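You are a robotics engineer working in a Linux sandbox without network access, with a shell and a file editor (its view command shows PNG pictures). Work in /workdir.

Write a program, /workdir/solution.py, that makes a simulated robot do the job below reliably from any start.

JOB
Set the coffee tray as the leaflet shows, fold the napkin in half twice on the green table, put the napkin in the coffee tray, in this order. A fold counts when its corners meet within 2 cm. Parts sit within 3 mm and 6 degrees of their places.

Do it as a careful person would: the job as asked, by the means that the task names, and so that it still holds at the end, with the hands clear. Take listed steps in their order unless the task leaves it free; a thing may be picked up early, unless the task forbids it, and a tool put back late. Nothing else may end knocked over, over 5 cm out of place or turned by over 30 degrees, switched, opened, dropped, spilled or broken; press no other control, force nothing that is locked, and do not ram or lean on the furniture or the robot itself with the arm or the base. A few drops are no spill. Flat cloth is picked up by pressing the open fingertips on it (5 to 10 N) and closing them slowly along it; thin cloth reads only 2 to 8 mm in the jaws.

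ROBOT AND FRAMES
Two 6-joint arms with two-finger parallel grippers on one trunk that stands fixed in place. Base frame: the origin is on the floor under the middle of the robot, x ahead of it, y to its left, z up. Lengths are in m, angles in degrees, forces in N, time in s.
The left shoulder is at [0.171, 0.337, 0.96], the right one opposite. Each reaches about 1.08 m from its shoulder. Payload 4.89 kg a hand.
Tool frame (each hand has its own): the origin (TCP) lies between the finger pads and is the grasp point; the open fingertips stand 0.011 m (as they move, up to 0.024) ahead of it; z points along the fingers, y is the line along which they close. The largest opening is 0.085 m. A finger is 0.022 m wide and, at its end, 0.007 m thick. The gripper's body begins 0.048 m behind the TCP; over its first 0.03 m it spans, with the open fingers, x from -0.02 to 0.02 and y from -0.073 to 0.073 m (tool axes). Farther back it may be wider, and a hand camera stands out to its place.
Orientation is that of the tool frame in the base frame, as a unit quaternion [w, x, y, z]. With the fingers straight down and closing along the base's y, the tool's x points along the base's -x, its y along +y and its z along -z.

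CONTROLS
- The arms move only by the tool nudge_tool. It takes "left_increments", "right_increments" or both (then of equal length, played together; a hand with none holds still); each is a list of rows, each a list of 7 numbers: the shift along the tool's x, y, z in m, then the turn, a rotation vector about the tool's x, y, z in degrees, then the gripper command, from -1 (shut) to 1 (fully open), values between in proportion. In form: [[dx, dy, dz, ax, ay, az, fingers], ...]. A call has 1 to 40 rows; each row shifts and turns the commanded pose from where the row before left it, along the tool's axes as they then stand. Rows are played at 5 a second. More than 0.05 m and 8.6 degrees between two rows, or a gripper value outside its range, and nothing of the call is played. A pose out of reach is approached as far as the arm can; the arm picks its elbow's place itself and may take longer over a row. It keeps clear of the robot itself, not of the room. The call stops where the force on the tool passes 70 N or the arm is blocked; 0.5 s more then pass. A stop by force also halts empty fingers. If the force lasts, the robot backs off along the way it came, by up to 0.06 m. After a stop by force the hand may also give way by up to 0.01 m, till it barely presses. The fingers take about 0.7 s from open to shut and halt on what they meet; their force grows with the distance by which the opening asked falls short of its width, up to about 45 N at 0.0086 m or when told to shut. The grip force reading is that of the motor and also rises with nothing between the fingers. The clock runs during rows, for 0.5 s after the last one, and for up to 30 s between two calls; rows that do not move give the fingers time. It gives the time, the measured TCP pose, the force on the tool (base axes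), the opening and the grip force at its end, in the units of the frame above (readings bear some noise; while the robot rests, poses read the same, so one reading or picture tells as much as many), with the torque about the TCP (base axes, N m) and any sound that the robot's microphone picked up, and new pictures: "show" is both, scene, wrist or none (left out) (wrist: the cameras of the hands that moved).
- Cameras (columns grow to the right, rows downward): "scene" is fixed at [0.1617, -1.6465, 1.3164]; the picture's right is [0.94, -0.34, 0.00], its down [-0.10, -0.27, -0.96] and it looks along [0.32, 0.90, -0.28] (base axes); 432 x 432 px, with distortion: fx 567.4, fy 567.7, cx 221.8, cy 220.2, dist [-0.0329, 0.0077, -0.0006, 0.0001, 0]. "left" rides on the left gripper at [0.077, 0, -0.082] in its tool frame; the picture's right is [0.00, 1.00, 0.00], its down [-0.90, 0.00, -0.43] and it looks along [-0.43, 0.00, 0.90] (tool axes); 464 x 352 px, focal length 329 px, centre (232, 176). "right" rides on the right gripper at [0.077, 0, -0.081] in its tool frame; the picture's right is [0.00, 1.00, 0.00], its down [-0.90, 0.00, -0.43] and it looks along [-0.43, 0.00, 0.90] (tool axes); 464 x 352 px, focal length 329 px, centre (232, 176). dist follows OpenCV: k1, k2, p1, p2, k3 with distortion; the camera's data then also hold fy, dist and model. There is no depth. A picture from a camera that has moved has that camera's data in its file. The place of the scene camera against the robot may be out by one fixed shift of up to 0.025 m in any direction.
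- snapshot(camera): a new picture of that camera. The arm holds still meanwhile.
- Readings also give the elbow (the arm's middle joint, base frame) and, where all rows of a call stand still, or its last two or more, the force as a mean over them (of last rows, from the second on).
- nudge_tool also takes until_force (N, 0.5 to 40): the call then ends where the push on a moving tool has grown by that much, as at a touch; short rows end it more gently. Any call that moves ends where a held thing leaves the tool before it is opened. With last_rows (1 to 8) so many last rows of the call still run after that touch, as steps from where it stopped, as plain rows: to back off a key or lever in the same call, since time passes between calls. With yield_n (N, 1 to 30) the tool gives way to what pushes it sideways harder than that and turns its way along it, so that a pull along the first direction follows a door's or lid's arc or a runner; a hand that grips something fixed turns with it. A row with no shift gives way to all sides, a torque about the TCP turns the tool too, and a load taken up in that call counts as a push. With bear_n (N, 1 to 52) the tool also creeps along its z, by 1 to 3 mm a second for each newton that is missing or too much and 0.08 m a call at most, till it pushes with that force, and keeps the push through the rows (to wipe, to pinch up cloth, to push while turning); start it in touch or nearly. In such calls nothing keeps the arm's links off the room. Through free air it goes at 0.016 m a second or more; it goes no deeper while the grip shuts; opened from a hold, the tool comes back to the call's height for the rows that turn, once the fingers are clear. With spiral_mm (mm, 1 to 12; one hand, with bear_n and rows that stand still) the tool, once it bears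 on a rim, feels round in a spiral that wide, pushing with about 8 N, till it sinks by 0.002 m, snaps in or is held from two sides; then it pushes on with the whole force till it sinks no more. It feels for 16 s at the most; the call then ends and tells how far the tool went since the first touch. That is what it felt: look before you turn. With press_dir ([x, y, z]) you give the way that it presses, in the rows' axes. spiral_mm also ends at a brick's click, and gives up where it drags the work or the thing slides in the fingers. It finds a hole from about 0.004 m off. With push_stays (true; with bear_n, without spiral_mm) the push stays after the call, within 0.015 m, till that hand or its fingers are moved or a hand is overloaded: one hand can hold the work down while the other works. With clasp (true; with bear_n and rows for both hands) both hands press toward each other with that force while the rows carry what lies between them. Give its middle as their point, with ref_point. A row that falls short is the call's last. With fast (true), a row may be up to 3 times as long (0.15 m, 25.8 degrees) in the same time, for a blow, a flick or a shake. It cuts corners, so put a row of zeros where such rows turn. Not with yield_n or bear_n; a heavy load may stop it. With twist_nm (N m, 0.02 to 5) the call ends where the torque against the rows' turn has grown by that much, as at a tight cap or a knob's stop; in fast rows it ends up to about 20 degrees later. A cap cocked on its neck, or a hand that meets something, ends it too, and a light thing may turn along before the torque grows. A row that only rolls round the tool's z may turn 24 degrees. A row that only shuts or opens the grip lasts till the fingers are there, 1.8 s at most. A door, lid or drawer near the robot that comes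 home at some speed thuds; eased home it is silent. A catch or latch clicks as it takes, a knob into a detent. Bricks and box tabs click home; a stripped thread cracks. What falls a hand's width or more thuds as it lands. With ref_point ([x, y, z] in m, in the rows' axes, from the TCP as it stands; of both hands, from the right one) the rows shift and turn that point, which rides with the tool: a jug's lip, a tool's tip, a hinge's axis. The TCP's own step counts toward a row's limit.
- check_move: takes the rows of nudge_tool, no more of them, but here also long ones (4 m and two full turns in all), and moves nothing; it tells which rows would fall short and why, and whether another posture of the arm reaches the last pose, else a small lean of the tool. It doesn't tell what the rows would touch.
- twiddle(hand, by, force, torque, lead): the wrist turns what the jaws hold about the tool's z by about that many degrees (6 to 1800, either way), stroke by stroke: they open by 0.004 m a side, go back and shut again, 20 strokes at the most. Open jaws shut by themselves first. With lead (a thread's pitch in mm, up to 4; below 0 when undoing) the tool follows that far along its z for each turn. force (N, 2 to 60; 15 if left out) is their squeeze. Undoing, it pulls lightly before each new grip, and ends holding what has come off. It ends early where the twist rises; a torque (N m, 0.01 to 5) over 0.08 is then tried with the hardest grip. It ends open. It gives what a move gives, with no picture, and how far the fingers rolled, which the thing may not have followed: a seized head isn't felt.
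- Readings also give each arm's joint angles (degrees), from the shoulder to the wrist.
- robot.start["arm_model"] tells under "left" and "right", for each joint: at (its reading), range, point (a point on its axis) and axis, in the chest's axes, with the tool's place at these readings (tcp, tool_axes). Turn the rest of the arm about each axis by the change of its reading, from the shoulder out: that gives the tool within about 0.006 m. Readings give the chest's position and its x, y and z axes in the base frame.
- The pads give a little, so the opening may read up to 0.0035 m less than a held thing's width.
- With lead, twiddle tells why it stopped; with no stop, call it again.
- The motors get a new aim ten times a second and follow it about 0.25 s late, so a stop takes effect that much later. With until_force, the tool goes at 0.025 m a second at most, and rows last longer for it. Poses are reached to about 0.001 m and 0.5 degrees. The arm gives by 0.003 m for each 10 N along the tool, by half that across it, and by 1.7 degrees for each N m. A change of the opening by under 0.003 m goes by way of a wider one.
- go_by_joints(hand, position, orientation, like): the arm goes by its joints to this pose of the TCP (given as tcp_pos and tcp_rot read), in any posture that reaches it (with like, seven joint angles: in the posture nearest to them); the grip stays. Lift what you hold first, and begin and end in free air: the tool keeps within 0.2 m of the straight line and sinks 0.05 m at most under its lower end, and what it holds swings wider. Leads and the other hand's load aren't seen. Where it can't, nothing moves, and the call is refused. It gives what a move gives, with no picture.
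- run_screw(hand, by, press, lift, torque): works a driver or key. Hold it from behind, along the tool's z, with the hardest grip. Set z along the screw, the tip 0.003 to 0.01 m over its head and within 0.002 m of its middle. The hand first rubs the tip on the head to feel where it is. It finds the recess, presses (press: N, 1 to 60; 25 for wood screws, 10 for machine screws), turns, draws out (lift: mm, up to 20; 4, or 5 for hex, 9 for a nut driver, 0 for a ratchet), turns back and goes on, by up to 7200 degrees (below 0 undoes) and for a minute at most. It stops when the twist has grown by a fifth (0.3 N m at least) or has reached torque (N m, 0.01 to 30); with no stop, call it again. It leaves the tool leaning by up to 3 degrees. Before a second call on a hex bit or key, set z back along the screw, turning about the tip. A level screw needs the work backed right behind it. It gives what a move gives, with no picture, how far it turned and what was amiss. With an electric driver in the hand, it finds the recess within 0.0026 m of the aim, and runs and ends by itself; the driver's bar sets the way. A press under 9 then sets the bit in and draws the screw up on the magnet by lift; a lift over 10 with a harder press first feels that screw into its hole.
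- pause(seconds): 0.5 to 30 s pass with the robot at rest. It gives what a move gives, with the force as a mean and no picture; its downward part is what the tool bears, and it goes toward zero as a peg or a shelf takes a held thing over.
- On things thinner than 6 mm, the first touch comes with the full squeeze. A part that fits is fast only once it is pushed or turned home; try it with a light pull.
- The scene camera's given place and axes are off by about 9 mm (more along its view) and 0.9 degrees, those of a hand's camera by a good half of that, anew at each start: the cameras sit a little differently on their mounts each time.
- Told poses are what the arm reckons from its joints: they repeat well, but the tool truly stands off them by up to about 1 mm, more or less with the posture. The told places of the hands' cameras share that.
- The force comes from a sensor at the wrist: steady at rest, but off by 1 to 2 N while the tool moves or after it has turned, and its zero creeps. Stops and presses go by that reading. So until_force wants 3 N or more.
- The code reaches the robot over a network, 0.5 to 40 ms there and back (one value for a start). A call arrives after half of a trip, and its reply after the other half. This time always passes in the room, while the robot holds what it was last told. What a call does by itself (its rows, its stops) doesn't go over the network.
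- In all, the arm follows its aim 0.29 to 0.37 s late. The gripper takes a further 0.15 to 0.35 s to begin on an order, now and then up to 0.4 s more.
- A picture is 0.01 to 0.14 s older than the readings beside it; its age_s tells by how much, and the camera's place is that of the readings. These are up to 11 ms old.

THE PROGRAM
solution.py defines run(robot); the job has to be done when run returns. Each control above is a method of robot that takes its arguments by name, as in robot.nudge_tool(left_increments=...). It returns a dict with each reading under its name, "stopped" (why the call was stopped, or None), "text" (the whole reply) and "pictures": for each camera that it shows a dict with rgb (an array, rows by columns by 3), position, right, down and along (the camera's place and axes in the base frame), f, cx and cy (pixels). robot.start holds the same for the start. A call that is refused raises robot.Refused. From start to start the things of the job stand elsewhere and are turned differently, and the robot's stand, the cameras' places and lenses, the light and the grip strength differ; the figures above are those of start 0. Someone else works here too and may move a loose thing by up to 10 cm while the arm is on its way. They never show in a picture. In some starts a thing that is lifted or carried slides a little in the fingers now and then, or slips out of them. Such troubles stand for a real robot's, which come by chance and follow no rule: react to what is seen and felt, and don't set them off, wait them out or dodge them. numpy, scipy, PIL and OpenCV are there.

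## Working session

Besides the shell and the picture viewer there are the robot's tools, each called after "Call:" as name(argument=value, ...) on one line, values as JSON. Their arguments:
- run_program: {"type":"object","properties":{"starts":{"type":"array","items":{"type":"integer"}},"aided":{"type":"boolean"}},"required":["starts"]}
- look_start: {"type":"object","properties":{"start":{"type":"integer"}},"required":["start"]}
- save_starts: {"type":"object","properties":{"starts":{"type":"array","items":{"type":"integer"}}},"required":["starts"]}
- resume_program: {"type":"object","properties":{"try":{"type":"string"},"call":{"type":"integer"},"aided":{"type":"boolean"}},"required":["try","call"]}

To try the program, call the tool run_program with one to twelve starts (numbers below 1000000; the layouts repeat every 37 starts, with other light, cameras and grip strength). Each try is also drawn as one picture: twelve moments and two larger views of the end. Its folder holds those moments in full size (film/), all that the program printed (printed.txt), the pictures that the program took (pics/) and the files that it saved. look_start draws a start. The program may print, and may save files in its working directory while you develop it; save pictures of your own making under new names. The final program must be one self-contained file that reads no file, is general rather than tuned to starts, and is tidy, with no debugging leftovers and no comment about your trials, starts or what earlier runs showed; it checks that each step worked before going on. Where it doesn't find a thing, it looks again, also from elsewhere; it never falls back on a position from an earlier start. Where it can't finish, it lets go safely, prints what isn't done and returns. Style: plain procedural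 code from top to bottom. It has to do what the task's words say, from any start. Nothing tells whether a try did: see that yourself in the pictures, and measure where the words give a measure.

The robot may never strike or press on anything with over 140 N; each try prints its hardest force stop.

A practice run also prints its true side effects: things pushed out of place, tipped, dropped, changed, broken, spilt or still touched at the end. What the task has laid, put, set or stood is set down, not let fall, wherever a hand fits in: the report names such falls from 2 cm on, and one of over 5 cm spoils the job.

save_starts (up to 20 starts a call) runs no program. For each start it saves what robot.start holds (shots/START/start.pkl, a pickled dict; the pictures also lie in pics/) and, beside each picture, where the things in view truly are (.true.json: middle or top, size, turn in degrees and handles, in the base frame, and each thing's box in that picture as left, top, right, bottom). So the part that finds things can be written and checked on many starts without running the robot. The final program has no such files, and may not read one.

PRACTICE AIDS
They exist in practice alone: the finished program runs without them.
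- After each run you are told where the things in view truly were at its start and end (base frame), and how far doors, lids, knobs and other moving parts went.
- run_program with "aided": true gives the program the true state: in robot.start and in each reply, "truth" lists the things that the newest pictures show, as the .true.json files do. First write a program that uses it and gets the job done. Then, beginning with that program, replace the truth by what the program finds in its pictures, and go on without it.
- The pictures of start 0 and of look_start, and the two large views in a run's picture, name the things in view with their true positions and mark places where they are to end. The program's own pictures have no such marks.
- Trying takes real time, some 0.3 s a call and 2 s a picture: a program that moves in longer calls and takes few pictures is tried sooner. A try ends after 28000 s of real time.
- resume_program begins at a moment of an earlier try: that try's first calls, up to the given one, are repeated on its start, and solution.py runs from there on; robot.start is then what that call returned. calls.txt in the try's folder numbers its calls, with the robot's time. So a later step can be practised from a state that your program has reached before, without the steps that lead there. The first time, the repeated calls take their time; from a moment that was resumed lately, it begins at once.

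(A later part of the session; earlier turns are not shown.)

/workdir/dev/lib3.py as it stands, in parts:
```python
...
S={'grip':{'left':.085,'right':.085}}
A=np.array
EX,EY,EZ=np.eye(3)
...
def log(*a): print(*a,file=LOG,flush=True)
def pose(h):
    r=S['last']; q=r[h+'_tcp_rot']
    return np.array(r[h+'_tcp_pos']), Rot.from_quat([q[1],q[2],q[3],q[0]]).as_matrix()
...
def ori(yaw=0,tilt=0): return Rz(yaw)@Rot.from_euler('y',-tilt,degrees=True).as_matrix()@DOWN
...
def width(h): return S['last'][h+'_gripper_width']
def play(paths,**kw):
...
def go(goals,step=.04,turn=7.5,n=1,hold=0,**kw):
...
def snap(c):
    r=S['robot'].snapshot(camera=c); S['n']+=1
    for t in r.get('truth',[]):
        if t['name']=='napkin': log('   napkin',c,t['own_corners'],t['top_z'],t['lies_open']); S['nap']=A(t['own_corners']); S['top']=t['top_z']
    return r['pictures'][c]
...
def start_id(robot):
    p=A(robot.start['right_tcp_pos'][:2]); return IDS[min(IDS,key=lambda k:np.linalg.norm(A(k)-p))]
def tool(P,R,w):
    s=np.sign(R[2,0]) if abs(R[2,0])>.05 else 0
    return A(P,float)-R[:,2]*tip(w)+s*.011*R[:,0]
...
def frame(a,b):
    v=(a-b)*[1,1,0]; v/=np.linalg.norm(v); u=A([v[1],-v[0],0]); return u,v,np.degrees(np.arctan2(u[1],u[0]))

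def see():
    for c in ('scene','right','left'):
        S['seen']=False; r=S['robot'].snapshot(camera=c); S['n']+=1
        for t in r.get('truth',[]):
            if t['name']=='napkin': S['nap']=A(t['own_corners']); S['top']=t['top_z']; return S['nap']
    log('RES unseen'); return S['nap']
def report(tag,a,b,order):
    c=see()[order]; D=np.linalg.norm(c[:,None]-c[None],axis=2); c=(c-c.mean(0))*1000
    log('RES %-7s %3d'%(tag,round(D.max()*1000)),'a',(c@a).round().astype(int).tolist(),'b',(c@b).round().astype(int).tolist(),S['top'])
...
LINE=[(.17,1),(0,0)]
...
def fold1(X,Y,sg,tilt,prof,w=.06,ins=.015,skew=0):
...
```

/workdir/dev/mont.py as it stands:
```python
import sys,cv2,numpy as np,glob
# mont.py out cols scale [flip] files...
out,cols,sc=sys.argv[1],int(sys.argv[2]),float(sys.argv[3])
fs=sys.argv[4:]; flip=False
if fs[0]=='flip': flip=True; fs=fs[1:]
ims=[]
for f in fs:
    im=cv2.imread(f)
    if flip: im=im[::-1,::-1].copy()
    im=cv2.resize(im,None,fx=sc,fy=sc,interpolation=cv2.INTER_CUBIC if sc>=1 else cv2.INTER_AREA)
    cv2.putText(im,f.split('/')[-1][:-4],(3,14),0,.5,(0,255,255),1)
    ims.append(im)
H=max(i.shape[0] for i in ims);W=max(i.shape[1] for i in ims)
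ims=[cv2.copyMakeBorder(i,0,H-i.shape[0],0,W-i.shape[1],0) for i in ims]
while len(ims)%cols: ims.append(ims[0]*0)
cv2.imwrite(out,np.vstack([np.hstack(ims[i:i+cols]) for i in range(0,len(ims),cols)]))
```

Call:
run_program(starts=[4,11,5,20,21,9,6,15], aided=true)

```text
start 4: the program ran to its end; ended at 108 s after 44 calls; force stops 0; side effects: none; picture: runs/018_start4/film.png
truly, at the start (base frame, m): coffee beaker middle [0.879, 0.397, 0.768], turned 55.0 degrees; coffee beaker middle [0.665, 0.362, 0.768], turned -83.0 degrees; coffee beaker middle [0.697, 0.251, 0.768], turned -93.0 degrees; sugar pot middle [0.786, 0.253, 0.763], turned 154.0 degrees; sugar pot lid middle [0.724, 0.571, 0.755], turned 120.0 degrees; milk carafe middle [0.725, 0.436, 0.783], turned -12.0 degrees; napkin middle [0.768, 0.038, 0.74], its own corners [[0.599, 0.182, 0.741], [0.624, -0.12, 0.741], [0.927, -0.1, 0.741], [0.902, 0.201, 0.741]], 100% lying open; coffee tray top [0.791, -0.311, 0.746], turned -90.0 degrees; coffee tray middle [0.76, -0.28, 0.749], turned -90.0 degrees
truly, at the end (base frame, m): coffee beaker middle [0.665, 0.362, 0.768], turned -83.0 degrees; coffee beaker middle [0.609, 0.286, 0.768], turned -93.0 degrees; sugar pot middle [0.786, 0.253, 0.763], turned 154.0 degrees; sugar pot lid middle [0.724, 0.571, 0.755], turned 120.0 degrees; milk carafe middle [0.725, 0.436, 0.783], turned -12.0 degrees; napkin middle [0.722, 0.041, 0.742], its own corners [[0.643, 0.195, 0.741], [0.878, 0.005, 0.741], [0.884, 0.001, 0.741], [0.649, 0.19, 0.742]], 55% lying open; green table top [0.935, 0.03, 0.74], turned -90.0 degrees; coffee tray top [0.793, -0.311, 0.746], turned -90.0 degrees; coffee tray middle [0.762, -0.28,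 0.749], turned -90.0 degrees

start 11: the program ran to its end; ended at 100 s after 43 calls; force stops 0; side effects: none; picture: runs/018_start11/film.png
truly, at the start (base frame, m): coffee beaker middle [0.64, 0.257, 0.768], turned 98.0 degrees; coffee beaker middle [0.613, 0.377, 0.768], turned 143.0 degrees; coffee beaker middle [0.704, 0.511, 0.768], turned -69.0 degrees; sugar pot middle [0.798, 0.389, 0.763], turned -154.0 degrees; sugar pot lid middle [0.809, 0.523, 0.755], turned -113.0 degrees; milk carafe middle [0.743, 0.266, 0.783], turned 41.0 degrees; napkin middle [0.746, 0.03, 0.74], its own corners [[0.585, 0.182, 0.741], [0.594, -0.12, 0.741], [0.897, -0.116, 0.741], [0.888, 0.186, 0.741]], 100% lying open; green table top [0.935, 0.03, 0.74], turned -90.0 degrees; coffee tray top [0.791, -0.311, 0.746], turned -90.0 degrees; coffee tray middle [0.76, -0.28, 0.749], turned -90.0 degrees
truly, at the end (base frame, m): coffee beaker middle [0.64, 0.257, 0.768], turned 98.0 degrees; coffee beaker middle [0.613, 0.377, 0.768], turned 143.0 degrees; coffee beaker middle [0.704, 0.511, 0.768], turned -69.0 degrees; sugar pot middle [0.798, 0.389, 0.763], turned -154.0 degrees; sugar pot lid middle [0.809, 0.523, 0.755], turned -113.0 degrees; milk carafe middle [0.743, 0.266, 0.783], turned 41.0 degrees; napkin middle [0.725, 0.029, 0.753], its own corners [[0.651, 0.062, 0.742], [0.641, 0.03, 0.741], [0.669, 0.128, 0.741], [0.661, 0.081, 0.754]], 26% lying open; green table top [0.935, 0.03, 0.74], turned -90.0 degrees; coffee tray top [0.791, -0.311, 0.746], turned -90.0 degrees; coffee tray middle [0.76, -0.28, 0.749], turned -90.0 degrees

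start 5: the program ran to its end; ended at 98 s after 43 calls; force stops 0; side effects: none; picture: runs/018_start5/film.png
truly, at the start (base frame, m): coffee beaker middle [0.716, 0.305, 0.768], turned 140.0 degrees; coffee beaker middle [0.683, 0.422, 0.768], turned 45.0 degrees; coffee beaker middle [0.925, 0.299, 0.768], turned -42.0 degrees; sugar pot middle [0.803, 0.244, 0.763], turned 65.0 degrees; sugar pot lid middle [0.844, 0.389, 0.755], turned -82.0 degrees; milk carafe middle [0.691, 0.541, 0.783], turned 127.0 degrees; napkin middle [0.805, 0.057, 0.74], its own corners [[0.657, 0.222, 0.741], [0.641, -0.08, 0.741], [0.944, -0.101, 0.741], [0.959, 0.201, 0.741]], 100% lying open; green table top [0.935, 0.03, 0.74], turned -90.0 degrees; coffee tray top [0.791, -0.311, 0.746], turned -90.0 degrees; coffee tray middle [0.76, -0.28, 0.749], turned -90.0 degrees
truly, at the end (base frame, m): coffee beaker middle [0.716, 0.305, 0.768], turned 140.0 degrees; coffee beaker middle [0.683, 0.422, 0.768], turned 45.0 degrees; coffee beaker middle [0.925, 0.299, 0.768], turned -42.0 degrees; sugar pot middle [0.803, 0.244, 0.763], turned 65.0 degrees; sugar pot lid middle [0.844, 0.389, 0.755], turned -82.0 degrees; milk carafe middle [0.691, 0.541, 0.783], turned 127.0 degrees; napkin middle [0.744, 0.06, 0.749], its own corners [[0.661, 0.106, 0.741], [0.672, 0.118, 0.741], [0.671, 0.114, 0.741], [0.669, 0.106, 0.749]], 26% lying open; green table top [0.935, 0.03, 0.74], turned -90.0 degrees; coffee tray top [0.791, -0.311, 0.746], turned -90.0 degrees; coffee tray middle [0.76, -0.28, 0.749], turned -90.0 degrees

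start 20: the program ran to its end; ended at 90 s after 43 calls; force stops 0; side effects: none; picture: runs/018_start20/film.png
truly, at the start (base frame, m): coffee beaker middle [0.864, 0.248, 0.768], turned 139.0 degrees; coffee beaker middle [0.665, 0.444, 0.768], turned -169.0 degrees; coffee beaker middle [0.75, 0.464, 0.768], turned 158.0 degrees; sugar pot middle [0.669, 0.292, 0.763], turned 75.0 degrees; sugar pot lid middle [0.781, 0.244, 0.755], turned 24.0 degrees; milk carafe middle [0.852, 0.388, 0.783], turned -55.0 degrees; napkin middle [0.789, 0.029, 0.74], its own corners [[0.627, 0.18, 0.741], [0.638, -0.122, 0.741], [0.941, -0.117, 0.741], [0.93, 0.186, 0.741]], 100% lying open; green table top [0.935, 0.03, 0.74], turned -90.0 degrees; coffee tray top [0.791, -0.311, 0.746], turned -90.0 degrees; coffee tray middle [0.76, -0.28, 0.749], turned -90.0 degrees
truly, at the end (base frame, m): coffee beaker middle [0.864, 0.248, 0.768], turned 139.0 degrees; coffee beaker middle [0.665, 0.444, 0.768], turned -169.0 degrees; coffee beaker middle [0.75, 0.464, 0.768], turned 158.0 degrees; sugar pot middle [0.669, 0.292, 0.763], turned 75.0 degrees; sugar pot lid middle [0.781, 0.244, 0.755], turned 24.0 degrees; milk carafe middle [0.852, 0.388, 0.783], turned -55.0 degrees; napkin middle [0.7, 0.044, 0.748], its own corners [[0.626, -0.035, 0.741], [0.641, -0.019, 0.748], [0.65, -0.031, 0.745], [0.694, -0.032, 0.741]], 26% lying open; green table top [0.935, 0.03, 0.74], turned -90.0 degrees; coffee tray top [0.791, -0.311, 0.746], turned -90.0 degrees; coffee tray middle [0.76, -0.28, 0.749], turned -90.0 degrees

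start 21: the program ran to its end; ended at 94 s after 43 calls; force stops 0; side effects: none; picture: runs/018_start21/film.png
truly, at the start (base frame, m): coffee beaker middle [0.757, 0.416, 0.768], turned 123.0 degrees; coffee beaker middle [0.623, 0.264, 0.768], turned 176.0 degrees; coffee beaker middle [0.729, 0.527, 0.768], turned -159.0 degrees; sugar pot middle [0.875, 0.366, 0.763], turned 179.0 degrees; sugar pot lid middle [0.936, 0.513, 0.755], turned -81.0 degrees; milk carafe middle [0.766, 0.311, 0.783], turned 138.0 degrees; napkin middle [0.819, 0.059, 0.741], its own corners [[0.641, 0.19, 0.741], [0.688, -0.109, 0.741], [0.988, -0.066, 0.742], [0.942, 0.231, 0.741]], 100% lying open; green table top [0.935, 0.03, 0.74], turned -90.0 degrees; coffee tray top [0.791, -0.311, 0.746], turned -90.0 degrees; coffee tray middle [0.76, -0.28, 0.749], turned -90.0 degrees
truly, at the end (base frame, m): coffee beaker middle [0.623, 0.264, 0.768], turned 176.0 degrees; coffee beaker middle [0.729, 0.527, 0.768], turned -159.0 degrees; sugar pot middle [0.875, 0.366, 0.763], turned 179.0 degrees; milk carafe middle [0.766, 0.311, 0.783], turned 138.0 degrees; napkin middle [0.675, 0.022, 0.755], its own corners [[0.601, -0.047, 0.741], [0.614, -0.039, 0.745], [0.607, -0.038, 0.747], [0.629, -0.033, 0.741]], 21% lying open; green table top [0.935, 0.03, 0.74], turned -90.0 degrees; coffee tray top [0.791, -0.311, 0.746], turned -90.0 degrees; coffee tray middle [0.76, -0.28, 0.749], turned -90.0 degrees

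start 9: the program ran to its end; ended at 95 s after 43 calls; force stops 0; side effects: none; picture: runs/018_start9/film.png
truly, at the start (base frame, m): coffee beaker middle [0.642, 0.37, 0.768], turned -168.0 degrees; coffee beaker middle [0.714, 0.285, 0.768], turned 173.0 degrees; coffee beaker middle [0.733, 0.206, 0.768], turned 114.0 degrees; sugar pot middle [0.854, 0.248, 0.763], turned 171.0 degrees; sugar pot lid middle [0.765, 0.455, 0.755], turned 45.0 degrees; milk carafe middle [0.869, 0.414, 0.783], turned -48.0 degrees; napkin middle [0.786, 0.004, 0.74], its own corners [[0.622, 0.154, 0.741], [0.636, -0.148, 0.741], [0.94, -0.14, 0.741], [0.926, 0.162, 0.741]], 100% lying open; green table top [0.935, -0.02, 0.74], turned -90.0 degrees; coffee tray top [0.791, -0.361, 0.746], turned -90.0 degrees; coffee tray middle [0.76, -0.33, 0.749], turned -90.0 degrees
truly, at the end (base frame, m): coffee beaker middle [0.642, 0.37, 0.768], turned -168.0 degrees; coffee beaker middle [0.714, 0.285, 0.768], turned 173.0 degrees; coffee beaker middle [0.733, 0.206, 0.768], turned 114.0 degrees; sugar pot lid middle [0.765, 0.455, 0.755], turned 45.0 degrees; milk carafe middle [0.869, 0.414, 0.783], turned -48.0 degrees; napkin middle [0.705, -0.047, 0.754], its own corners [[0.603, -0.091, 0.741], [0.623, -0.084, 0.742], [0.621, -0.086, 0.747], [0.661, -0.097, 0.741]], 24% lying open; coffee tray top [0.791, -0.361, 0.746], turned -90.0 degrees; coffee tray middle [0.76, -0.33, 0.749], turned -90.0 degrees

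start 6: the program ran to its end; ended at 98 s after 43 calls; force stops 0; side effects: none; picture: runs/018_start6/film.png
truly, at the start (base frame, m): coffee beaker middle [0.766, 0.453, 0.768], turned -93.0 degrees; coffee beaker middle [0.768, 0.21, 0.768], turned 80.0 degrees; coffee beaker middle [0.66, 0.215, 0.768], turned -172.0 degrees; sugar pot middle [0.944, 0.26, 0.763], turned -73.0 degrees; sugar pot lid middle [0.642, 0.415, 0.755], turned 172.0 degrees; milk carafe middle [0.821, 0.334, 0.783], turned 144.0 degrees; napkin middle [0.758, -0.018, 0.74], its own corners [[0.598, 0.136, 0.741], [0.604, -0.167, 0.741], [0.908, -0.166, 0.741], [0.902, 0.137, 0.741]], 100% lying open; green table top [0.935, -0.02, 0.74], turned -90.0 degrees; coffee tray top [0.791, -0.361, 0.746], turned -90.0 degrees; coffee tray middle [0.76, -0.33, 0.749], turned -90.0 degrees
truly, at the end (base frame, m): coffee beaker middle [0.766, 0.453, 0.768], turned -93.0 degrees; coffee beaker middle [0.768, 0.21, 0.768], turned 80.0 degrees; coffee beaker middle [0.66, 0.215, 0.768], turned -172.0 degrees; sugar pot middle [0.944, 0.26, 0.763], turned -73.0 degrees; sugar pot lid middle [0.642, 0.415, 0.755], turned 172.0 degrees; milk carafe middle [0.821, 0.334, 0.783], turned 144.0 degrees; napkin middle [0.713, 0.007, 0.753], its own corners [[0.655, 0.062, 0.749], [0.646, 0.069, 0.75], [0.654, 0.074, 0.741], [0.666, 0.065, 0.748]], 21% lying open; green table top [0.935, -0.02, 0.74], turned -90.0 degrees; coffee tray top [0.791, -0.361, 0.746], turned -90.0 degrees; coffee tray middle [0.76, -0.33, 0.749], turned -90.0 degrees

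start 15: the program ran to its end; ended at 96 s after 43 calls; force stops 0; side effects: none; picture: runs/018_start15/film.png
truly, at the start (base frame, m): coffee beaker middle [0.759, 0.24, 0.768], turned -17.0 degrees; coffee beaker middle [0.628, 0.317, 0.768], turned 89.0 degrees; coffee beaker middle [0.709, 0.477, 0.768], turned -53.0 degrees; sugar pot middle [1.004, 0.287, 0.763], turned 30.0 degrees; sugar pot lid middle [0.64, 0.219, 0.755], turned -126.0 degrees; milk carafe middle [0.743, 0.387, 0.783], turned -102.0 degrees; napkin middle [0.765, 0.018, 0.74], its own corners [[0.607, 0.173, 0.741], [0.61, -0.129, 0.741], [0.914, -0.131, 0.741], [0.91, 0.171, 0.741]], 100% lying open; green table top [0.935, -0.02, 0.74], turned -90.0 degrees; coffee tray middle [0.76, -0.33, 0.749], turned -90.0 degrees
truly, at the end (base frame, m): coffee beaker middle [0.759, 0.24, 0.768], turned -17.0 degrees; coffee beaker middle [0.628, 0.317, 0.768], turned 89.0 degrees; coffee beaker middle [0.709, 0.477, 0.768], turned -53.0 degrees; sugar pot middle [1.004, 0.287, 0.763], turned 30.0 degrees; sugar pot lid middle [0.64, 0.219, 0.755], turned -126.0 degrees; milk carafe middle [0.743, 0.387, 0.783], turned -102.0 degrees; napkin middle [0.675, -0.023, 0.755], its own corners [[0.612, -0.102, 0.741], [0.632, -0.087, 0.741], [0.627, -0.087, 0.742], [0.635, -0.087, 0.74]], 20% lying open; green table top [0.935, -0.02, 0.74], turned -90.0 degrees; coffee tray top [0.791, -0.361, 0.746], turned -90.0 degrees; coffee tray middle [0.76, -0.33, 0.749], turned -90.0 degrees
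```

```bash
cd /workdir; for s in 4 11 5 20 21 9 6 15; do grep -h RES runs/018_start$s/log.txt | cut -c5-220 | sed 's/\.0\b//g'; done
```

```text
4 90 0.075 0.5 60
width [0.002, 0.002]
fold1 [-1. -7.  1.] [ 0. -7.  0.] 0.759
turned [ 6. -5.  1.] [ 6. -4.  0.] [ 235. -190.   -1.] over -61 0.759
clamp 0
hang [[27, 78, -380], [33, 73, -379], [262, -112, -380], [268, -116, -380]]
apex [[58, 78, 1], [64, 72, 2], [293, -112, 1], [299, -116, 1]]
placed  309 a [-120, -114, 121, 115] b [-97, -93, 97, 92] 0.759
fold2   309 a [-120, -114, 121, 115] b [-97, -93, 97, 92] 0.759
11 90 0.05 0.5 60
width [0.0019, 0.0019]
fold1 [ 0. -8.  1.] [ 1. -7.  0.] 0.759
turned [7. 0. 2.] [7. 0. 0.] [301. -17.   0.] over 24 0.759
clamp 0.0043
hang [[-23, 47, 4], [-13, 48, 12], [-23, 34, -274], [-14, 38, -278]]
apex [[160, 33, 130], [180, 48, 148], [57, -36, 9], [83, 54, 1]]
placed  102 a [-14, 14, 7, -7] b [54, -44, -19, 8] 0.793
fold2   102 a [-14, 14, 4, -6] b [53, -45, -13, 6] 0.793
5 90 0.03 0.5 60
width [0.002, 0.002]
fold1 [ 0. -6.  1.] [ 1. -6.  0.] 0.759
turned [ 6. -1.  5.] [6. 1. 0.] [302.  -7.   1.] over 28 0.759
clamp 0.0044
hang [[-22, 31, 13], [-18, 29, 12], [-25, 19, -265], [-13, 26, -268]]
apex [[168, 30, 148], [172, 30, 147], [86, 26, 1], [85, 22, 1]]
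placed   29 a [2, 1, 1, -3] b [0, 4, -1, -3] 0.781
fold2    16 a [-3, -4, 7, -1] b [3, 7, -5, -5] 0.781
20 -90 0.075 1 60
width [0.002, 0.002]
fold1 [-1. -6.  1.] [ 2. -6.  0.] 0.759
turned [-7.  0.  1.] [-5. -2.  0.] [302.   4.   4.] over 27 0.759
clamp 0.0041
hang [[-43, -9, -39], [-40, -54, -26], [11, -66, -283], [22, -62, -271]]
apex [[147, -4, 97], [151, -60, 113], [36, -70, 1], [95, -68, 1]]
placed   67 a [-41, 26, 12, 4] b [5, 8, -13, -1] 0.793
fold2    68 a [-41, 27, 12, 3] b [3, 6, -10, 2] 0.787
21 -90 0.05 1 60
width [0.002, 0.002]
fold1 [-1. -7.  1.] [ 2. -6.  0.] 0.759
turned [-7.  0.  1.] [-6. -2.  0.] [300.  18.   2.] over 23 0.759
clamp 0.0033
hang [[-20, -46, -1], [-24, -49, 2], [12, -46, -283], [25, -39, -270]]
apex [[172, -46, 137], [166, -49, 140], [26, -49, 1], [50, -43, 1]]
placed   31 a [-12, 14, -4, 1] b [-8, 8, -2, 1] 0.785
fold2    31 a [-16, 12, -1, 6] b [-6, 8, 0, -1] 0.785
9 -90 0.03 1 60
width [0.0019, 0.0019]
fold1 [ 0. -6.  1.] [ 1. -6.  0.] 0.759
turned [-6.  0.  1.] [-6. -2.  1.] [302.   9.   2.] over 25 0.759
clamp 0.0032
hang [[-14, -29, 7], [-19, -31, 11], [-51, -25, -279], [-24, -33, -267]]
apex [[176, -29, 141], [171, -31, 145], [19, -29, 1], [75, -37, 1]]
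placed   58 a [-27, 31, -5, 0] b [2, -3, 0, 1] 0.794
fold2    58 a [-34, 24, 4, 6] b [8, 2, -5, -4] 0.792
6 90 0.06 0 60
width [0.002, 0.002]
fold1 [ 2. -7.  1.] [ 2. -7.  0.] 0.759
turned [7. 1. 1.] [8. 1. 0.] [298. -44.  -1.] over 16 0.759
clamp 0.0035
hang [[-22, 56, -7], [-12, 59, 4], [-19, 32, -282], [-18, 32, -284]]
apex [[160, 50, 125], [173, 57, 133], [64, 36, 10], [73, 42, 1]]
placed   18 a [-1, 7, 0, -4] b [5, -2, -2, -1] 0.789
fold2    20 a [1, 9, 0, -11] b [6, 2, -6, -3] 0.788
15 -90 0.06 0.5 70
width [0.0023, 0.0023]
fold1 [ 0. -7.  1.] [ 1. -6.  0.] 0.759
turned [-7.  0.  1.] [-6. -1.  0.] [302.   7.   3.] over 26 0.759
clamp 0.005
hang [[-30, -28, -28], [-27, -55, -10], [15, -60, -283], [24, -58, -267]]
apex [[162, -6, 110], [160, -50, 119], [43, -69, 1], [72, -60, 1]]
placed   27 a [-12, 12, -4, 3] b [0, 12, -5, -7] 0.79
fold2    27 a [-8, 15, -5, 0] b [-4, 11, -4, -4] 0.787
```

```bash
cd /workdir; python dev/mont.py dev/m.png 4 0.8 flip $(for s in 11 5 20 9; do ls runs/018_start$s/pics/*right.png | sed -n 2p; done) $(for s in 11 5 20 9; do ls runs/018_start$s/pics/*left.png | sed -n 2p; done) $(for s in 11 5 20 9; do ls runs/018_start$s/pics/*right.png | tail -1; done); grep -n -A8 "RES fold1" runs/018_start4/log.txt | cut -c1-200; sed -n 26,40p runs/018_start4/log.txt | cut -c1-200
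```

```text
29:RES fold1 [-1. -7.  1.] [ 0. -7.  0.] 0.759
30-  #15 38.2 left [0.55  0.388 0.97 ] -> [0.5504, 0.3881, 0.97] [0.5, 0.0, -0.1] 0.0851 0.1 
31-  #16 41.8 right [0.7278 0.0414 0.8125] -> [0.7279, 0.0407, 0.8118] [1.2, 0.0, 0.1] 0.0805 0.1 
32-  #17 43.4 right [0.7278 0.0414 0.7585] -> [0.727, 0.0415, 0.7583] [0.4, 0.2, 0.4] 0.0805 0.0 
33-  #18 45.1 right [0.727  0.0415 0.7583] -> [0.7273, 0.0412, 0.7542] [0.4, -0.3, 3.0] 0.0805 1.0 
34-  #19 49.8 right [0.7065 0.038  0.7542] -> [0.7072, 0.0377, 0.7589] [-2.1, 1.1, 6.4] 0.0805 0.1 
35-  #20 51.2 right [0.7072 0.0377 0.8189] -> [0.7068, 0.0376, 0.819] [-2.2, 1.0, 6.9] 0.0805 0.1 
36-RES turned [ 6. -5.  1.] [ 6. -4.  0.] [ 235. -190.   -1.] over -61 0.759
37-  #22 54.4 right [0.585 0.038 1.   ] -> [0.5847, 0.0376, 1.0003] [0.6, 0.0, 0.1] 0.0845 0.1 
  #12 33.4 right [ 0.6401 -0.0974  0.9245] -> [0.6401, -0.0972, 0.9247] [1.2, 0.0, -5.2] 0.0248 0.1 
  #13 36.8 right [ 0.6   -0.212  0.95 ] -> [0.5997, -0.2123, 0.9499] [0.1, 0.0, -0.3] 0.0851 0.0 
  #13 36.8 left [0.6   0.288 0.95 ] -> [0.6004, 0.2879, 0.9503] [0.7, 0.1, -0.2] 0.0851 0.0 
RES fold1 [-1. -7.  1.] [ 0. -7.  0.] 0.759
  #15 38.2 left [0.55  0.388 0.97 ] -> [0.5504, 0.3881, 0.97] [0.5, 0.0, -0.1] 0.0851 0.1 
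  #16 41.8 right [0.7278 0.0414 0.8125] -> [0.7279, 0.0407, 0.8118] [1.2, 0.0, 0.1] 0.0805 0.1 
  #17 43.4 right [0.7278 0.0414 0.7585] -> [0.727, 0.0415, 0.7583] [0.4, 0.2, 0.4] 0.0805 0.0 
  #18 45.1 right [0.727  0.0415 0.7583] -> [0.7273, 0.0412, 0.7542] [0.4, -0.3, 3.0] 0.0805 1.0 
  #19 49.8 right [0.7065 0.038  0.7542] -> [0.7072, 0.0377, 0.7589] [-2.1, 1.1, 6.4] 0.0805 0.1 
  #20 51.2 right [0.7072 0.0377 0.8189] -> [0.7068, 0.0376, 0.819] [-2.2, 1.0, 6.9] 0.0805 0.1 
RES turned [ 6. -5.  1.] [ 6. -4.  0.] [ 235. -190.   -1.] over -61 0.759
  #22 54.4 right [0.585 0.038 1.   ] -> [0.5847, 0.0376, 1.0003] [0.6, 0.0, 0.1] 0.0845 0.1 
   napkin right [[0.643, 0.195, 0.741], [0.878, 0.005, 0.741], [0.884, 0.001, 0.741], [0.649, 0.19, 0.742]] 0.759 0.55
  #24 57.9 right [0.5022 0.1175 0.855 ] -> [0.502, 0.1172, 0.8548] [-1.5, -0.5, -3.1] 0.0845 0.1 
  #25 59.5 right [0.5022 0.1175 0.755 ] -> [0.5025, 0.1173, 0.7548] [-1.0, -0.3, -3.4] 0.0845 0.1 
```

View /workdir/dev/m.png

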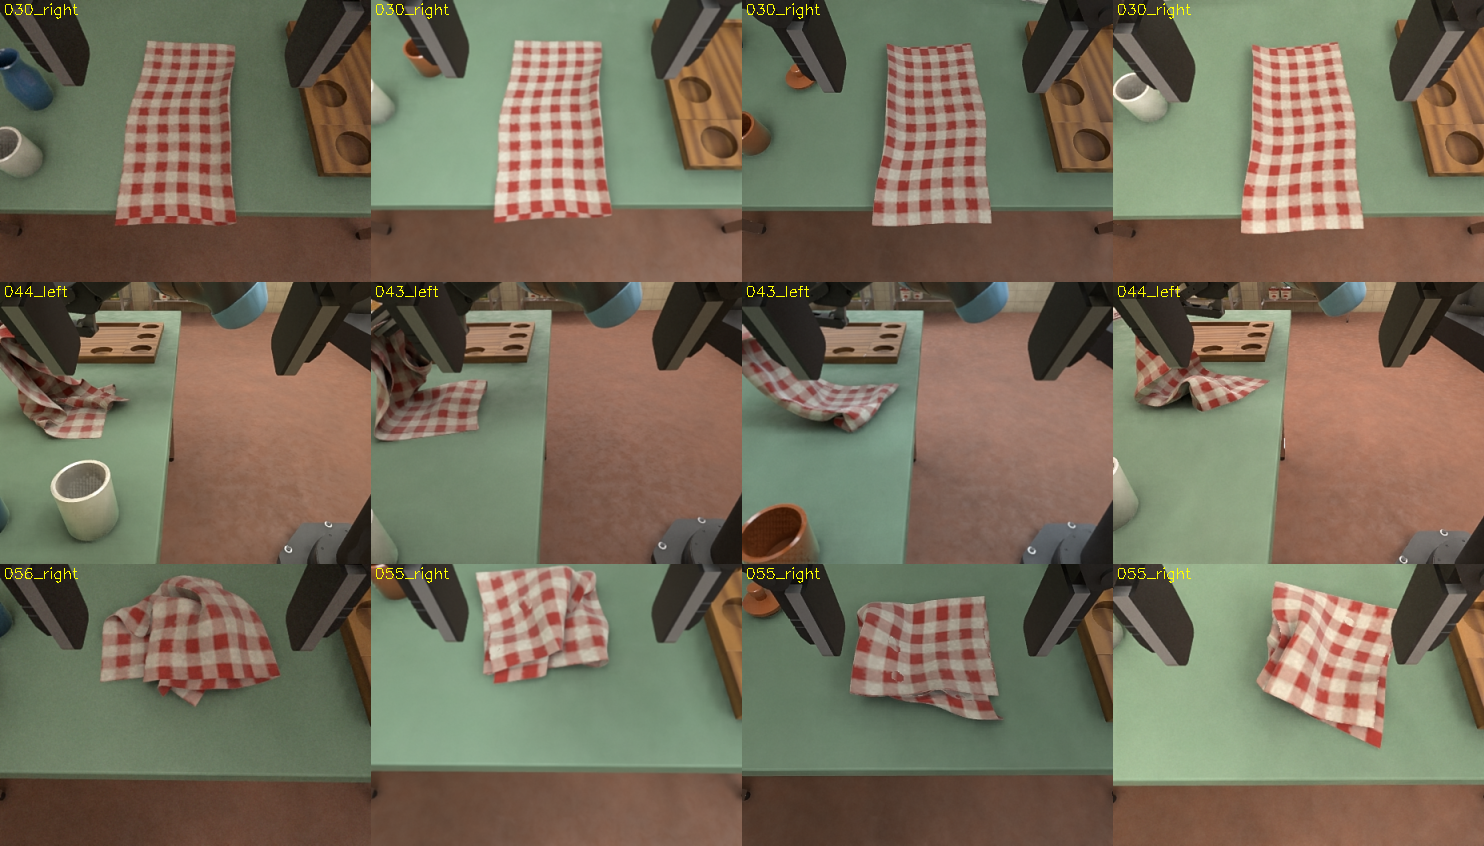

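```bash
cd /workdir; cat >> dev/lib3.py <<'E'
def slide(h,P0,y0,P1,y1,zt=.745,f=3,w=.08):
    go({h:(tool([*P0[:2],.79],ori(y0),w),ori(y0),w)},hold=1)
    go({h:(tool([*P0[:2],zt+.004],ori(y0),w),None,w)},step=.02,hold=1)
    go({h:(None,None,None)},n=5,bear_n=f)
    go({h:([*P1[:2],pose(h)[0][2]],ori(y1),None)},step=.01,turn=5,hold=2)
    go({h:(pose(h)[0]+EZ*.06,None,None)},step=.02)
SG={'left':1,'right':-1}
def Ry(t): return Rot.from_euler('y',t,degrees=True).as_matrix()
def Rx(t): return Rot.from_euler('x',t,degrees=True).as_matrix()
def jaw(h,pitch,splay=16): return Ry(pitch)@Rx(-SG[h]*splay)@ori(-90*SG[h])
def both(pts,ys,w=0,step=.012,hold=0,turn=5):
    # pts: (x,z,pitch) of the fingertips; ys: hand -> (y, dx)
    paths={h:[] for h in ys}; a=S.get('xzp',pts[0]); first='xzp' not in S
    for b in pts:
        a,b=A(a,float),A(b,float); n=max(1,int(np.ceil(max(np.linalg.norm((b-a)[:2])/step,abs(b[2]-a[2])/turn))))
        for t in np.arange(1,n+1)/n:
            x,z,p=a+(b-a)*t
            for h in ys: R=jaw(h,p); paths[h].append((A([x+ys[h][1],ys[h][0],z])-R[:,2]*.024,R,w))
        a=b
    S['xzp']=a
    if first: return go({h:v[-1] for h,v in paths.items()},hold=hold)
    return play({h:v+v[-1:]*hold for h,v in paths.items()})
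E
cat dev/lib3.py > solution.py; cat >> solution.py <<'E'
def main(robot):
    s=start_id(robot); tr=S['tray']; F=tr[0]-.175; TL=tr[1]+.143; h='right'
    mode,turn,lam,bulge,out={4:('I',90,30,.7,45),11:('I',-90,30,.7,45),5:('I',90,15,.7,70),20:('I',-90,40,1,45),21:('I',90,40,.3,30),17:('I',-90,30,.7,70),9:('U',90,-60,.7,0),6:('U',-90,-60,.7,0)}[s]
    log('RES',s,mode,turn,lam,bulge,out)
    Y=TL+.18
    fold1(F+.09,Y,-1,25,LINE)
    c=S['nap']; a,b=(c[0]+c[3])/2,(c[1]+c[2])/2; u,v,yaw=frame(a,b); C=(a+b)/2-u*.076
    go({'left':([.55,Y+.35,.97],ori(),.085)})
    slide(h,C,yaw,[F-.033+.1515,Y],turn,zt=.742)
    c=see(); top,bot=([0,3],[1,2]) if turn>0 else ([1,2],[0,3]); b=EY*np.sign(turn)
    Kt,Kb=c[top].mean(0),c[bot].mean(0)
    log('RES turned',((c[3]-c[0])*1000).round(),((c[2]-c[1])*1000).round(),((Kb-Kt)*1000).round(),'over',round((F-Kt[0])*1000),S['top'])
    go({h:([F-.05,Y-.2,.9],ori(45),.085)})
    y=sorted([(Kt-b*.022)[1],(Kt-b*.128)[1]]); ys={'right':(y[0],0),'left':(y[1],0)}
    over=F-.002-Kt[0]; L=.303-over; r=.1515-over
    both([(F-.06,.84,-58)],{k:(v[0]+SG[k]*.05,0) for k,v in ys.items()},.085); del S['xzp']
    both([(F-.06,.743,-58)],ys,.085); both([(F-.002,.743,-58)],ys,.085,hold=1)
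    go({k:(None,None,0) for k in ys},n=8,hold=3); log('RES clamp',[width(k) for k in ys])
    rel=lambda: ((see()-[F,Kt[1],.74])*1000).round()[top+bot].tolist()
    if mode=='I':
        Xc=F+.025
        both([(F-.01,.77,-55),(Xc-.045,.74+r*.9,-25),(Xc,.74+r+.012,-5)],ys,hold=2)
        log('RES apex',rel()); snap('left'); snap('right')
        Kb=S['nap'][bot].mean(0); Ex=Kb[0]-over; Xc=S['xzp'][0]; rx=Ex-Xc; sg=1
    else:
        both([(F+.02,.80,-58),(F+.03,.74+L+.015,-58)],ys,step=.015,hold=4); log('RES hang',rel())
        both([(F+.09,.74+L-.025,-58),(F+.19,.74+r+.012,-58)],ys,hold=2); log('RES apex',rel())
        Kb=S['nap'][bot].mean(0); Ex=Kb[0]+over; Xc=S['xzp'][0]; rx=Ex-Xc; sg=-1
    p0=S['xzp'][2]; dy=Kb[1]-Kt[1]; ts=np.linspace(0,1,7)[1:]
    for t in ts:
        an=t*np.pi/2; k=bulge+(1-bulge)/(np.sin(an)+np.cos(an))
        if t==ts[0]: paths={k_:[] for k_ in ys}
        for tt in (t-1/12,t):
            an=tt*np.pi/2; k=bulge+(1-bulge)/(np.sin(an)+np.cos(an))
            for k_ in ys:
                R=jaw(k_,p0+(lam-p0)*tt)
                paths[k_].append((A([Xc+rx*k*np.sin(an),ys[k_][0]+dy*tt,.757+(r-.005)*k*np.cos(an)])-R[:,2]*.024,R,0))
    play({k:v+v[-1:]*2 for k,v in paths.items()}); order=[bot[1],bot[0],top[0],top[1]]
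    report('placed',sg*EX,b,order)
    if mode=='I':
        go({k:(None,None,.018) for k in ys},n=2,hold=2); d=A([np.sin(np.radians(out)),0,np.cos(np.radians(out))])
    else:
        go({k:(pose(k)[0]+EZ*.006,None,.018) for k in ys},n=2,hold=2); d=A([-.85,0,.5])
    go({k:(pose(k)[0]+d*.04,None,None) for k in ys},step=.008)
    go({k:(pose(k)[0]+EZ*.08+EY*SG[k]*.04,None,None) for k in ys})
    go({'left':([.55,Y+.35,.97],ori(),.085)})
    go({h:([F+.0,Y,.9],ori(),.085)})
    report('fold2',sg*EX,b,order); snap('right')
E
python - <<'E'
import numpy as np
from scipy.spatial.transform import Rotation as Rot
DOWN=np.array([[-1.,0,0],[0,1,0],[0,0,-1]])
R=lambda a,t:Rot.from_euler(a,t,degrees=True).as_matrix()
for sg in(1,-1): print((R('y',-58)@R('x',-sg*16)@R('z',-90*sg)@DOWN).round(2))
E
```

```text
[[ 0.23  0.53  0.82]
 [ 0.96  0.   -0.28]
 [-0.15  0.85 -0.51]]
[[ 0.23 -0.53  0.82]
 [-0.96  0.    0.28]
 [-0.15 -0.85 -0.51]]
```

Call:
run_program(starts=[4,11,5,20,21,17,9,6], aided=true)

```text
start 4: the program ran to its end; ended at 91 s after 39 calls; force stops 0; side effects: none; picture: runs/019_start4/film.png
truly, at the start (base frame, m): coffee beaker middle [0.879, 0.397, 0.768], turned 55.0 degrees; coffee beaker middle [0.665, 0.362, 0.768], turned -83.0 degrees; coffee beaker middle [0.697, 0.251, 0.768], turned -93.0 degrees; sugar pot middle [0.786, 0.253, 0.763], turned 154.0 degrees; sugar pot lid middle [0.724, 0.571, 0.755], turned 120.0 degrees; milk carafe middle [0.725, 0.436, 0.783], turned -12.0 degrees; napkin middle [0.768, 0.038, 0.74], its own corners [[0.599, 0.182, 0.741], [0.624, -0.12, 0.741], [0.927, -0.1, 0.741], [0.902, 0.201, 0.741]], 100% lying open; coffee tray top [0.791, -0.311, 0.746], turned -90.0 degrees; coffee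 tray middle [0.76, -0.28, 0.749], turned -90.0 degrees
truly, at the end (base frame, m): coffee beaker middle [0.665, 0.362, 0.768], turned -83.0 degrees; coffee beaker middle [0.697, 0.251, 0.768], turned -93.0 degrees; sugar pot middle [0.786, 0.253, 0.763], turned 154.0 degrees; sugar pot lid middle [0.724, 0.571, 0.755], turned 120.0 degrees; milk carafe middle [0.725, 0.436, 0.783], turned -12.0 degrees; napkin middle [0.723, 0.047, 0.745], its own corners [[0.793, 0.122, 0.743], [0.787, 0.12, 0.741], [0.793, 0.119, 0.741], [0.793, 0.117, 0.742]], 27% lying open; green table top [0.935, 0.03, 0.74], turned -90.0 degrees; coffee tray top [0.791, -0.311, 0.746], turned -90.0 degrees; coffee tray middle [0.76, -0.28, 0.749], turned -90.0 degrees

start 11: the program ran to its end; ended at 86 s after 39 calls; force stops 0; side effects: none; picture: runs/019_start11/film.png
truly, at the start (base frame, m): coffee beaker middle [0.64, 0.257, 0.768], turned 98.0 degrees; coffee beaker middle [0.613, 0.377, 0.768], turned 143.0 degrees; coffee beaker middle [0.704, 0.511, 0.768], turned -69.0 degrees; sugar pot middle [0.798, 0.389, 0.763], turned -154.0 degrees; sugar pot lid middle [0.809, 0.523, 0.755], turned -113.0 degrees; milk carafe middle [0.743, 0.266, 0.783], turned 41.0 degrees; napkin middle [0.746, 0.03, 0.74], its own corners [[0.585, 0.182, 0.741], [0.594, -0.12, 0.741], [0.897, -0.116, 0.741], [0.888, 0.186, 0.741]], 100% lying open; green table top [0.935, 0.03, 0.74], turned -90.0 degrees; coffee tray top [0.791, -0.311, 0.746], turned -90.0 degrees; coffee tray middle [0.76, -0.28, 0.749], turned -90.0 degrees
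truly, at the end (base frame, m): coffee beaker middle [0.64, 0.257, 0.768], turned 98.0 degrees; coffee beaker middle [0.613, 0.377, 0.768], turned 143.0 degrees; coffee beaker middle [0.704, 0.511, 0.768], turned -69.0 degrees; sugar pot middle [0.798, 0.389, 0.763], turned -154.0 degrees; sugar pot lid middle [0.809, 0.523, 0.755], turned -113.0 degrees; milk carafe middle [0.743, 0.266, 0.783], turned 41.0 degrees; napkin middle [0.724, 0.041, 0.745], its own corners [[0.794, -0.032, 0.741], [0.792, -0.023, 0.744], [0.802, -0.029, 0.743], [0.787, -0.029, 0.742]], 28% lying open; green table top [0.935, 0.03, 0.74], turned -90.0 degrees; coffee tray middle [0.76, -0.28, 0.749], turned -90.0 degrees

start 5: the program ran to its end; ended at 84 s after 39 calls; force stops 0; side effects: none; picture: runs/019_start5/film.png
truly, at the start (base frame, m): coffee beaker middle [0.716, 0.305, 0.768], turned 140.0 degrees; coffee beaker middle [0.683, 0.422, 0.768], turned 45.0 degrees; coffee beaker middle [0.925, 0.299, 0.768], turned -42.0 degrees; sugar pot middle [0.803, 0.244, 0.763], turned 65.0 degrees; sugar pot lid middle [0.844, 0.389, 0.755], turned -82.0 degrees; milk carafe middle [0.691, 0.541, 0.783], turned 127.0 degrees; napkin middle [0.805, 0.057, 0.74], its own corners [[0.657, 0.222, 0.741], [0.641, -0.08, 0.741], [0.944, -0.101, 0.741], [0.959, 0.201, 0.741]], 100% lying open; green table top [0.935, 0.03, 0.74], turned -90.0 degrees; coffee tray top [0.791, -0.311, 0.746], turned -90.0 degrees; coffee tray middle [0.76, -0.28, 0.749], turned -90.0 degrees
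truly, at the end (base frame, m): coffee beaker middle [0.716, 0.305, 0.768], turned 140.0 degrees; coffee beaker middle [0.683, 0.422, 0.768], turned 45.0 degrees; coffee beaker middle [0.925, 0.299, 0.768], turned -42.0 degrees; sugar pot middle [0.803, 0.244, 0.763], turned 65.0 degrees; sugar pot lid middle [0.844, 0.389, 0.755], turned -82.0 degrees; milk carafe middle [0.691, 0.541, 0.783], turned 127.0 degrees; napkin middle [0.723, 0.045, 0.745], its own corners [[0.795, 0.119, 0.742], [0.786, 0.116, 0.741], [0.791, 0.118, 0.742], [0.796, 0.115, 0.742]], 27% lying open; green table top [0.935, 0.03, 0.74], turned -90.0 degrees; coffee tray top [0.791, -0.311, 0.746], turned -90.0 degrees; coffee tray middle [0.76, -0.28, 0.749], turned -90.0 degrees

start 20: the program ran to its end; ended at 76 s after 34 calls; force stops 0; side effects: ct napkin is still touched; picture: runs/019_start20/film.png
truly, at the start (base frame, m): coffee beaker middle [0.864, 0.248, 0.768], turned 139.0 degrees; coffee beaker middle [0.665, 0.444, 0.768], turned -169.0 degrees; coffee beaker middle [0.75, 0.464, 0.768], turned 158.0 degrees; sugar pot middle [0.669, 0.292, 0.763], turned 75.0 degrees; sugar pot lid middle [0.781, 0.244, 0.755], turned 24.0 degrees; milk carafe middle [0.852, 0.388, 0.783], turned -55.0 degrees; napkin middle [0.789, 0.029, 0.74], its own corners [[0.627, 0.18, 0.741], [0.638, -0.122, 0.741], [0.941, -0.117, 0.741], [0.93, 0.186, 0.741]], 100% lying open; green table top [0.935, 0.03, 0.74], turned -90.0 degrees; coffee tray top [0.791, -0.311, 0.746], turned -90.0 degrees; coffee tray middle [0.76, -0.28, 0.749], turned -90.0 degrees
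truly, at the end (base frame, m): coffee beaker middle [0.864, 0.248, 0.768], turned 139.0 degrees; coffee beaker middle [0.665, 0.444, 0.768], turned -169.0 degrees; coffee beaker middle [0.75, 0.464, 0.768], turned 158.0 degrees; sugar pot middle [0.669, 0.292, 0.763], turned 75.0 degrees; sugar pot lid middle [0.781, 0.244, 0.755], turned 24.0 degrees; milk carafe middle [0.852, 0.388, 0.783], turned -55.0 degrees; napkin middle [0.721, 0.044, 0.75], its own corners [[0.79, -0.027, 0.741], [0.764, -0.017, 0.789], [0.768, -0.008, 0.798], [0.782, -0.027, 0.742]], 26% lying open; coffee tray middle [0.76, -0.28, 0.749], turned -90.0 degrees; leaflet middle [1.114, -0.019, 0.873], turned -107.0 degrees

start 21: the program ran to its end; ended at 78 s after 34 calls; force stops 0; side effects: ct napkin is still touched; picture: runs/019_start21/film.png
truly, at the start (base frame, m): coffee beaker middle [0.757, 0.416, 0.768], turned 123.0 degrees; coffee beaker middle [0.623, 0.264, 0.768], turned 176.0 degrees; coffee beaker middle [0.729, 0.527, 0.768], turned -159.0 degrees; sugar pot middle [0.875, 0.366, 0.763], turned 179.0 degrees; sugar pot lid middle [0.936, 0.513, 0.755], turned -81.0 degrees; milk carafe middle [0.766, 0.311, 0.783], turned 138.0 degrees; napkin middle [0.819, 0.059, 0.741], its own corners [[0.641, 0.19, 0.741], [0.688, -0.109, 0.741], [0.988, -0.066, 0.742], [0.942, 0.231, 0.741]], 100% lying open; green table top [0.935, 0.03, 0.74], turned -90.0 degrees; coffee tray top [0.791, -0.311, 0.746], turned -90.0 degrees; coffee tray middle [0.76, -0.28, 0.749], turned -90.0 degrees
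truly, at the end (base frame, m): coffee beaker middle [0.757, 0.416, 0.768], turned 123.0 degrees; coffee beaker middle [0.623, 0.264, 0.768], turned 176.0 degrees; coffee beaker middle [0.729, 0.527, 0.768], turned -159.0 degrees; sugar pot middle [0.875, 0.366, 0.763], turned 179.0 degrees; sugar pot lid middle [0.936, 0.513, 0.755], turned -81.0 degrees; milk carafe middle [0.692, 0.318, 0.783], turned 139.0 degrees; napkin middle [0.719, 0.044, 0.747], its own corners [[0.786, 0.111, 0.774], [0.788, 0.114, 0.741], [0.791, 0.115, 0.742], [0.783, 0.107, 0.77]], 27% lying open; coffee tray top [0.791, -0.311, 0.746], turned -90.0 degrees; coffee tray middle [0.76, -0.28, 0.749], turned -90.0 degrees; leaflet middle [1.071, 0.166, 0.873], turned -92.0 degrees

start 17: the program ran to its end; ended at 78 s after 34 calls; force stops 0; side effects: ct napkin is still touched; picture: runs/019_start17/film.png
truly, at the start (base frame, m): coffee beaker middle [0.673, 0.361, 0.768], turned 173.0 degrees; coffee beaker middle [0.914, 0.311, 0.768], turned -24.0 degrees; coffee beaker middle [0.779, 0.413, 0.768], turned 6.0 degrees; sugar pot middle [0.791, 0.557, 0.763], turned -179.0 degrees; sugar pot lid middle [0.697, 0.588, 0.755], turned -37.0 degrees; milk carafe middle [0.781, 0.331, 0.783], turned 75.0 degrees; napkin middle [0.787, 0.087, 0.74], its own corners [[0.627, 0.241, 0.741], [0.633, -0.061, 0.741], [0.937, -0.061, 0.741], [0.931, 0.241, 0.741]], 100% lying open; green table top [0.935, 0.08, 0.74], turned -90.0 degrees; coffee tray top [0.791, -0.261, 0.746], turned -90.0 degrees; coffee tray middle [0.76, -0.23, 0.749], turned -90.0 degrees
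truly, at the end (base frame, m): coffee beaker middle [0.673, 0.361, 0.768], turned 173.0 degrees; coffee beaker middle [0.914, 0.311, 0.768], turned -24.0 degrees; coffee beaker middle [0.779, 0.413, 0.768], turned 6.0 degrees; sugar pot middle [0.791, 0.557, 0.763], turned -179.0 degrees; sugar pot lid middle [0.697, 0.588, 0.755], turned -37.0 degrees; milk carafe middle [0.781, 0.331, 0.783], turned 75.0 degrees; napkin middle [0.72, 0.094, 0.747], its own corners [[0.785, 0.019, 0.741], [0.779, 0.035, 0.776], [0.783, 0.025, 0.776], [0.78, 0.024, 0.742]], 26% lying open; coffee tray top [0.791, -0.261, 0.746], turned -90.0 degrees; coffee tray middle [0.76, -0.23, 0.749], turned -90.0 degrees; leaflet middle [1.098, 0.109, 0.873], turned -98.0 degrees

start 9: the program ran to its end; ended at 61 s after 29 calls; force stops 0; side effects: ct napkin is still touched; picture: runs/019_start9/film.png
truly, at the start (base frame, m): coffee beaker middle [0.642, 0.37, 0.768], turned -168.0 degrees; coffee beaker middle [0.714, 0.285, 0.768], turned 173.0 degrees; coffee beaker middle [0.733, 0.206, 0.768], turned 114.0 degrees; sugar pot middle [0.854, 0.248, 0.763], turned 171.0 degrees; sugar pot lid middle [0.765, 0.455, 0.755], turned 45.0 degrees; milk carafe middle [0.869, 0.414, 0.783], turned -48.0 degrees; napkin middle [0.786, 0.004, 0.74], its own corners [[0.622, 0.154, 0.741], [0.636, -0.148, 0.741], [0.94, -0.14, 0.741], [0.926, 0.162, 0.741]], 100% lying open; green table top [0.935, -0.02, 0.74], turned -90.0 degrees; coffee tray top [0.791, -0.361, 0.746], turned -90.0 degrees; coffee tray middle [0.76, -0.33, 0.749], turned -90.0 degrees
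truly, at the end (base frame, m): coffee beaker middle [0.642, 0.37, 0.768], turned -168.0 degrees; coffee beaker middle [0.714, 0.285, 0.768], turned 173.0 degrees; coffee beaker middle [0.733, 0.206, 0.768], turned 114.0 degrees; sugar pot middle [0.854, 0.248, 0.763], turned 171.0 degrees; sugar pot lid middle [0.765, 0.455, 0.755], turned 45.0 degrees; milk carafe middle [0.869, 0.414, 0.783], turned -48.0 degrees; napkin middle [0.704, -0.006, 0.743], its own corners [[0.562, 0.072, 0.762], [0.852, 0.056, 0.741], [0.857, 0.057, 0.741], [0.566, 0.068, 0.76]], 51% lying open; green table top [0.935, -0.02, 0.74], turned -90.0 degrees; coffee tray middle [0.76, -0.33, 0.749], turned -90.0 degrees

start 6: the program ran to its end; ended at 64 s after 29 calls; force stops 1, the hardest at 80 N; side effects: none; picture: runs/019_start6/film.png
truly, at the start (base frame, m): coffee beaker middle [0.766, 0.453, 0.768], turned -93.0 degrees; coffee beaker middle [0.768, 0.21, 0.768], turned 80.0 degrees; coffee beaker middle [0.66, 0.215, 0.768], turned -172.0 degrees; sugar pot middle [0.944, 0.26, 0.763], turned -73.0 degrees; sugar pot lid middle [0.642, 0.415, 0.755], turned 172.0 degrees; milk carafe middle [0.821, 0.334, 0.783], turned 144.0 degrees; napkin middle [0.758, -0.018, 0.74], its own corners [[0.598, 0.136, 0.741], [0.604, -0.167, 0.741], [0.908, -0.166, 0.741], [0.902, 0.137, 0.741]], 100% lying open; green table top [0.935, -0.02, 0.74], turned -90.0 degrees; coffee tray top [0.791, -0.361, 0.746], turned -90.0 degrees; coffee tray middle [0.76, -0.33, 0.749], turned -90.0 degrees
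truly, at the end (base frame, m): coffee beaker middle [0.766, 0.453, 0.768], turned -93.0 degrees; coffee beaker middle [0.768, 0.21, 0.768], turned 80.0 degrees; coffee beaker middle [0.66, 0.215, 0.768], turned -172.0 degrees; sugar pot middle [0.944, 0.26, 0.763], turned -73.0 degrees; sugar pot lid middle [0.642, 0.415, 0.755], turned 172.0 degrees; milk carafe middle [0.821, 0.334, 0.783], turned 144.0 degrees; napkin middle [0.713, 0.005, 0.742], its own corners [[0.833, 0.128, 0.741], [0.727, -0.156, 0.741], [0.725, -0.16, 0.741], [0.831, 0.12, 0.742]], 53% lying open; green table top [0.935, -0.02, 0.74], turned -90.0 degrees; coffee tray top [0.791, -0.361, 0.746], turned -90.0 degrees; coffee tray middle [0.76, -0.33, 0.749], turned -90.0 degrees
```

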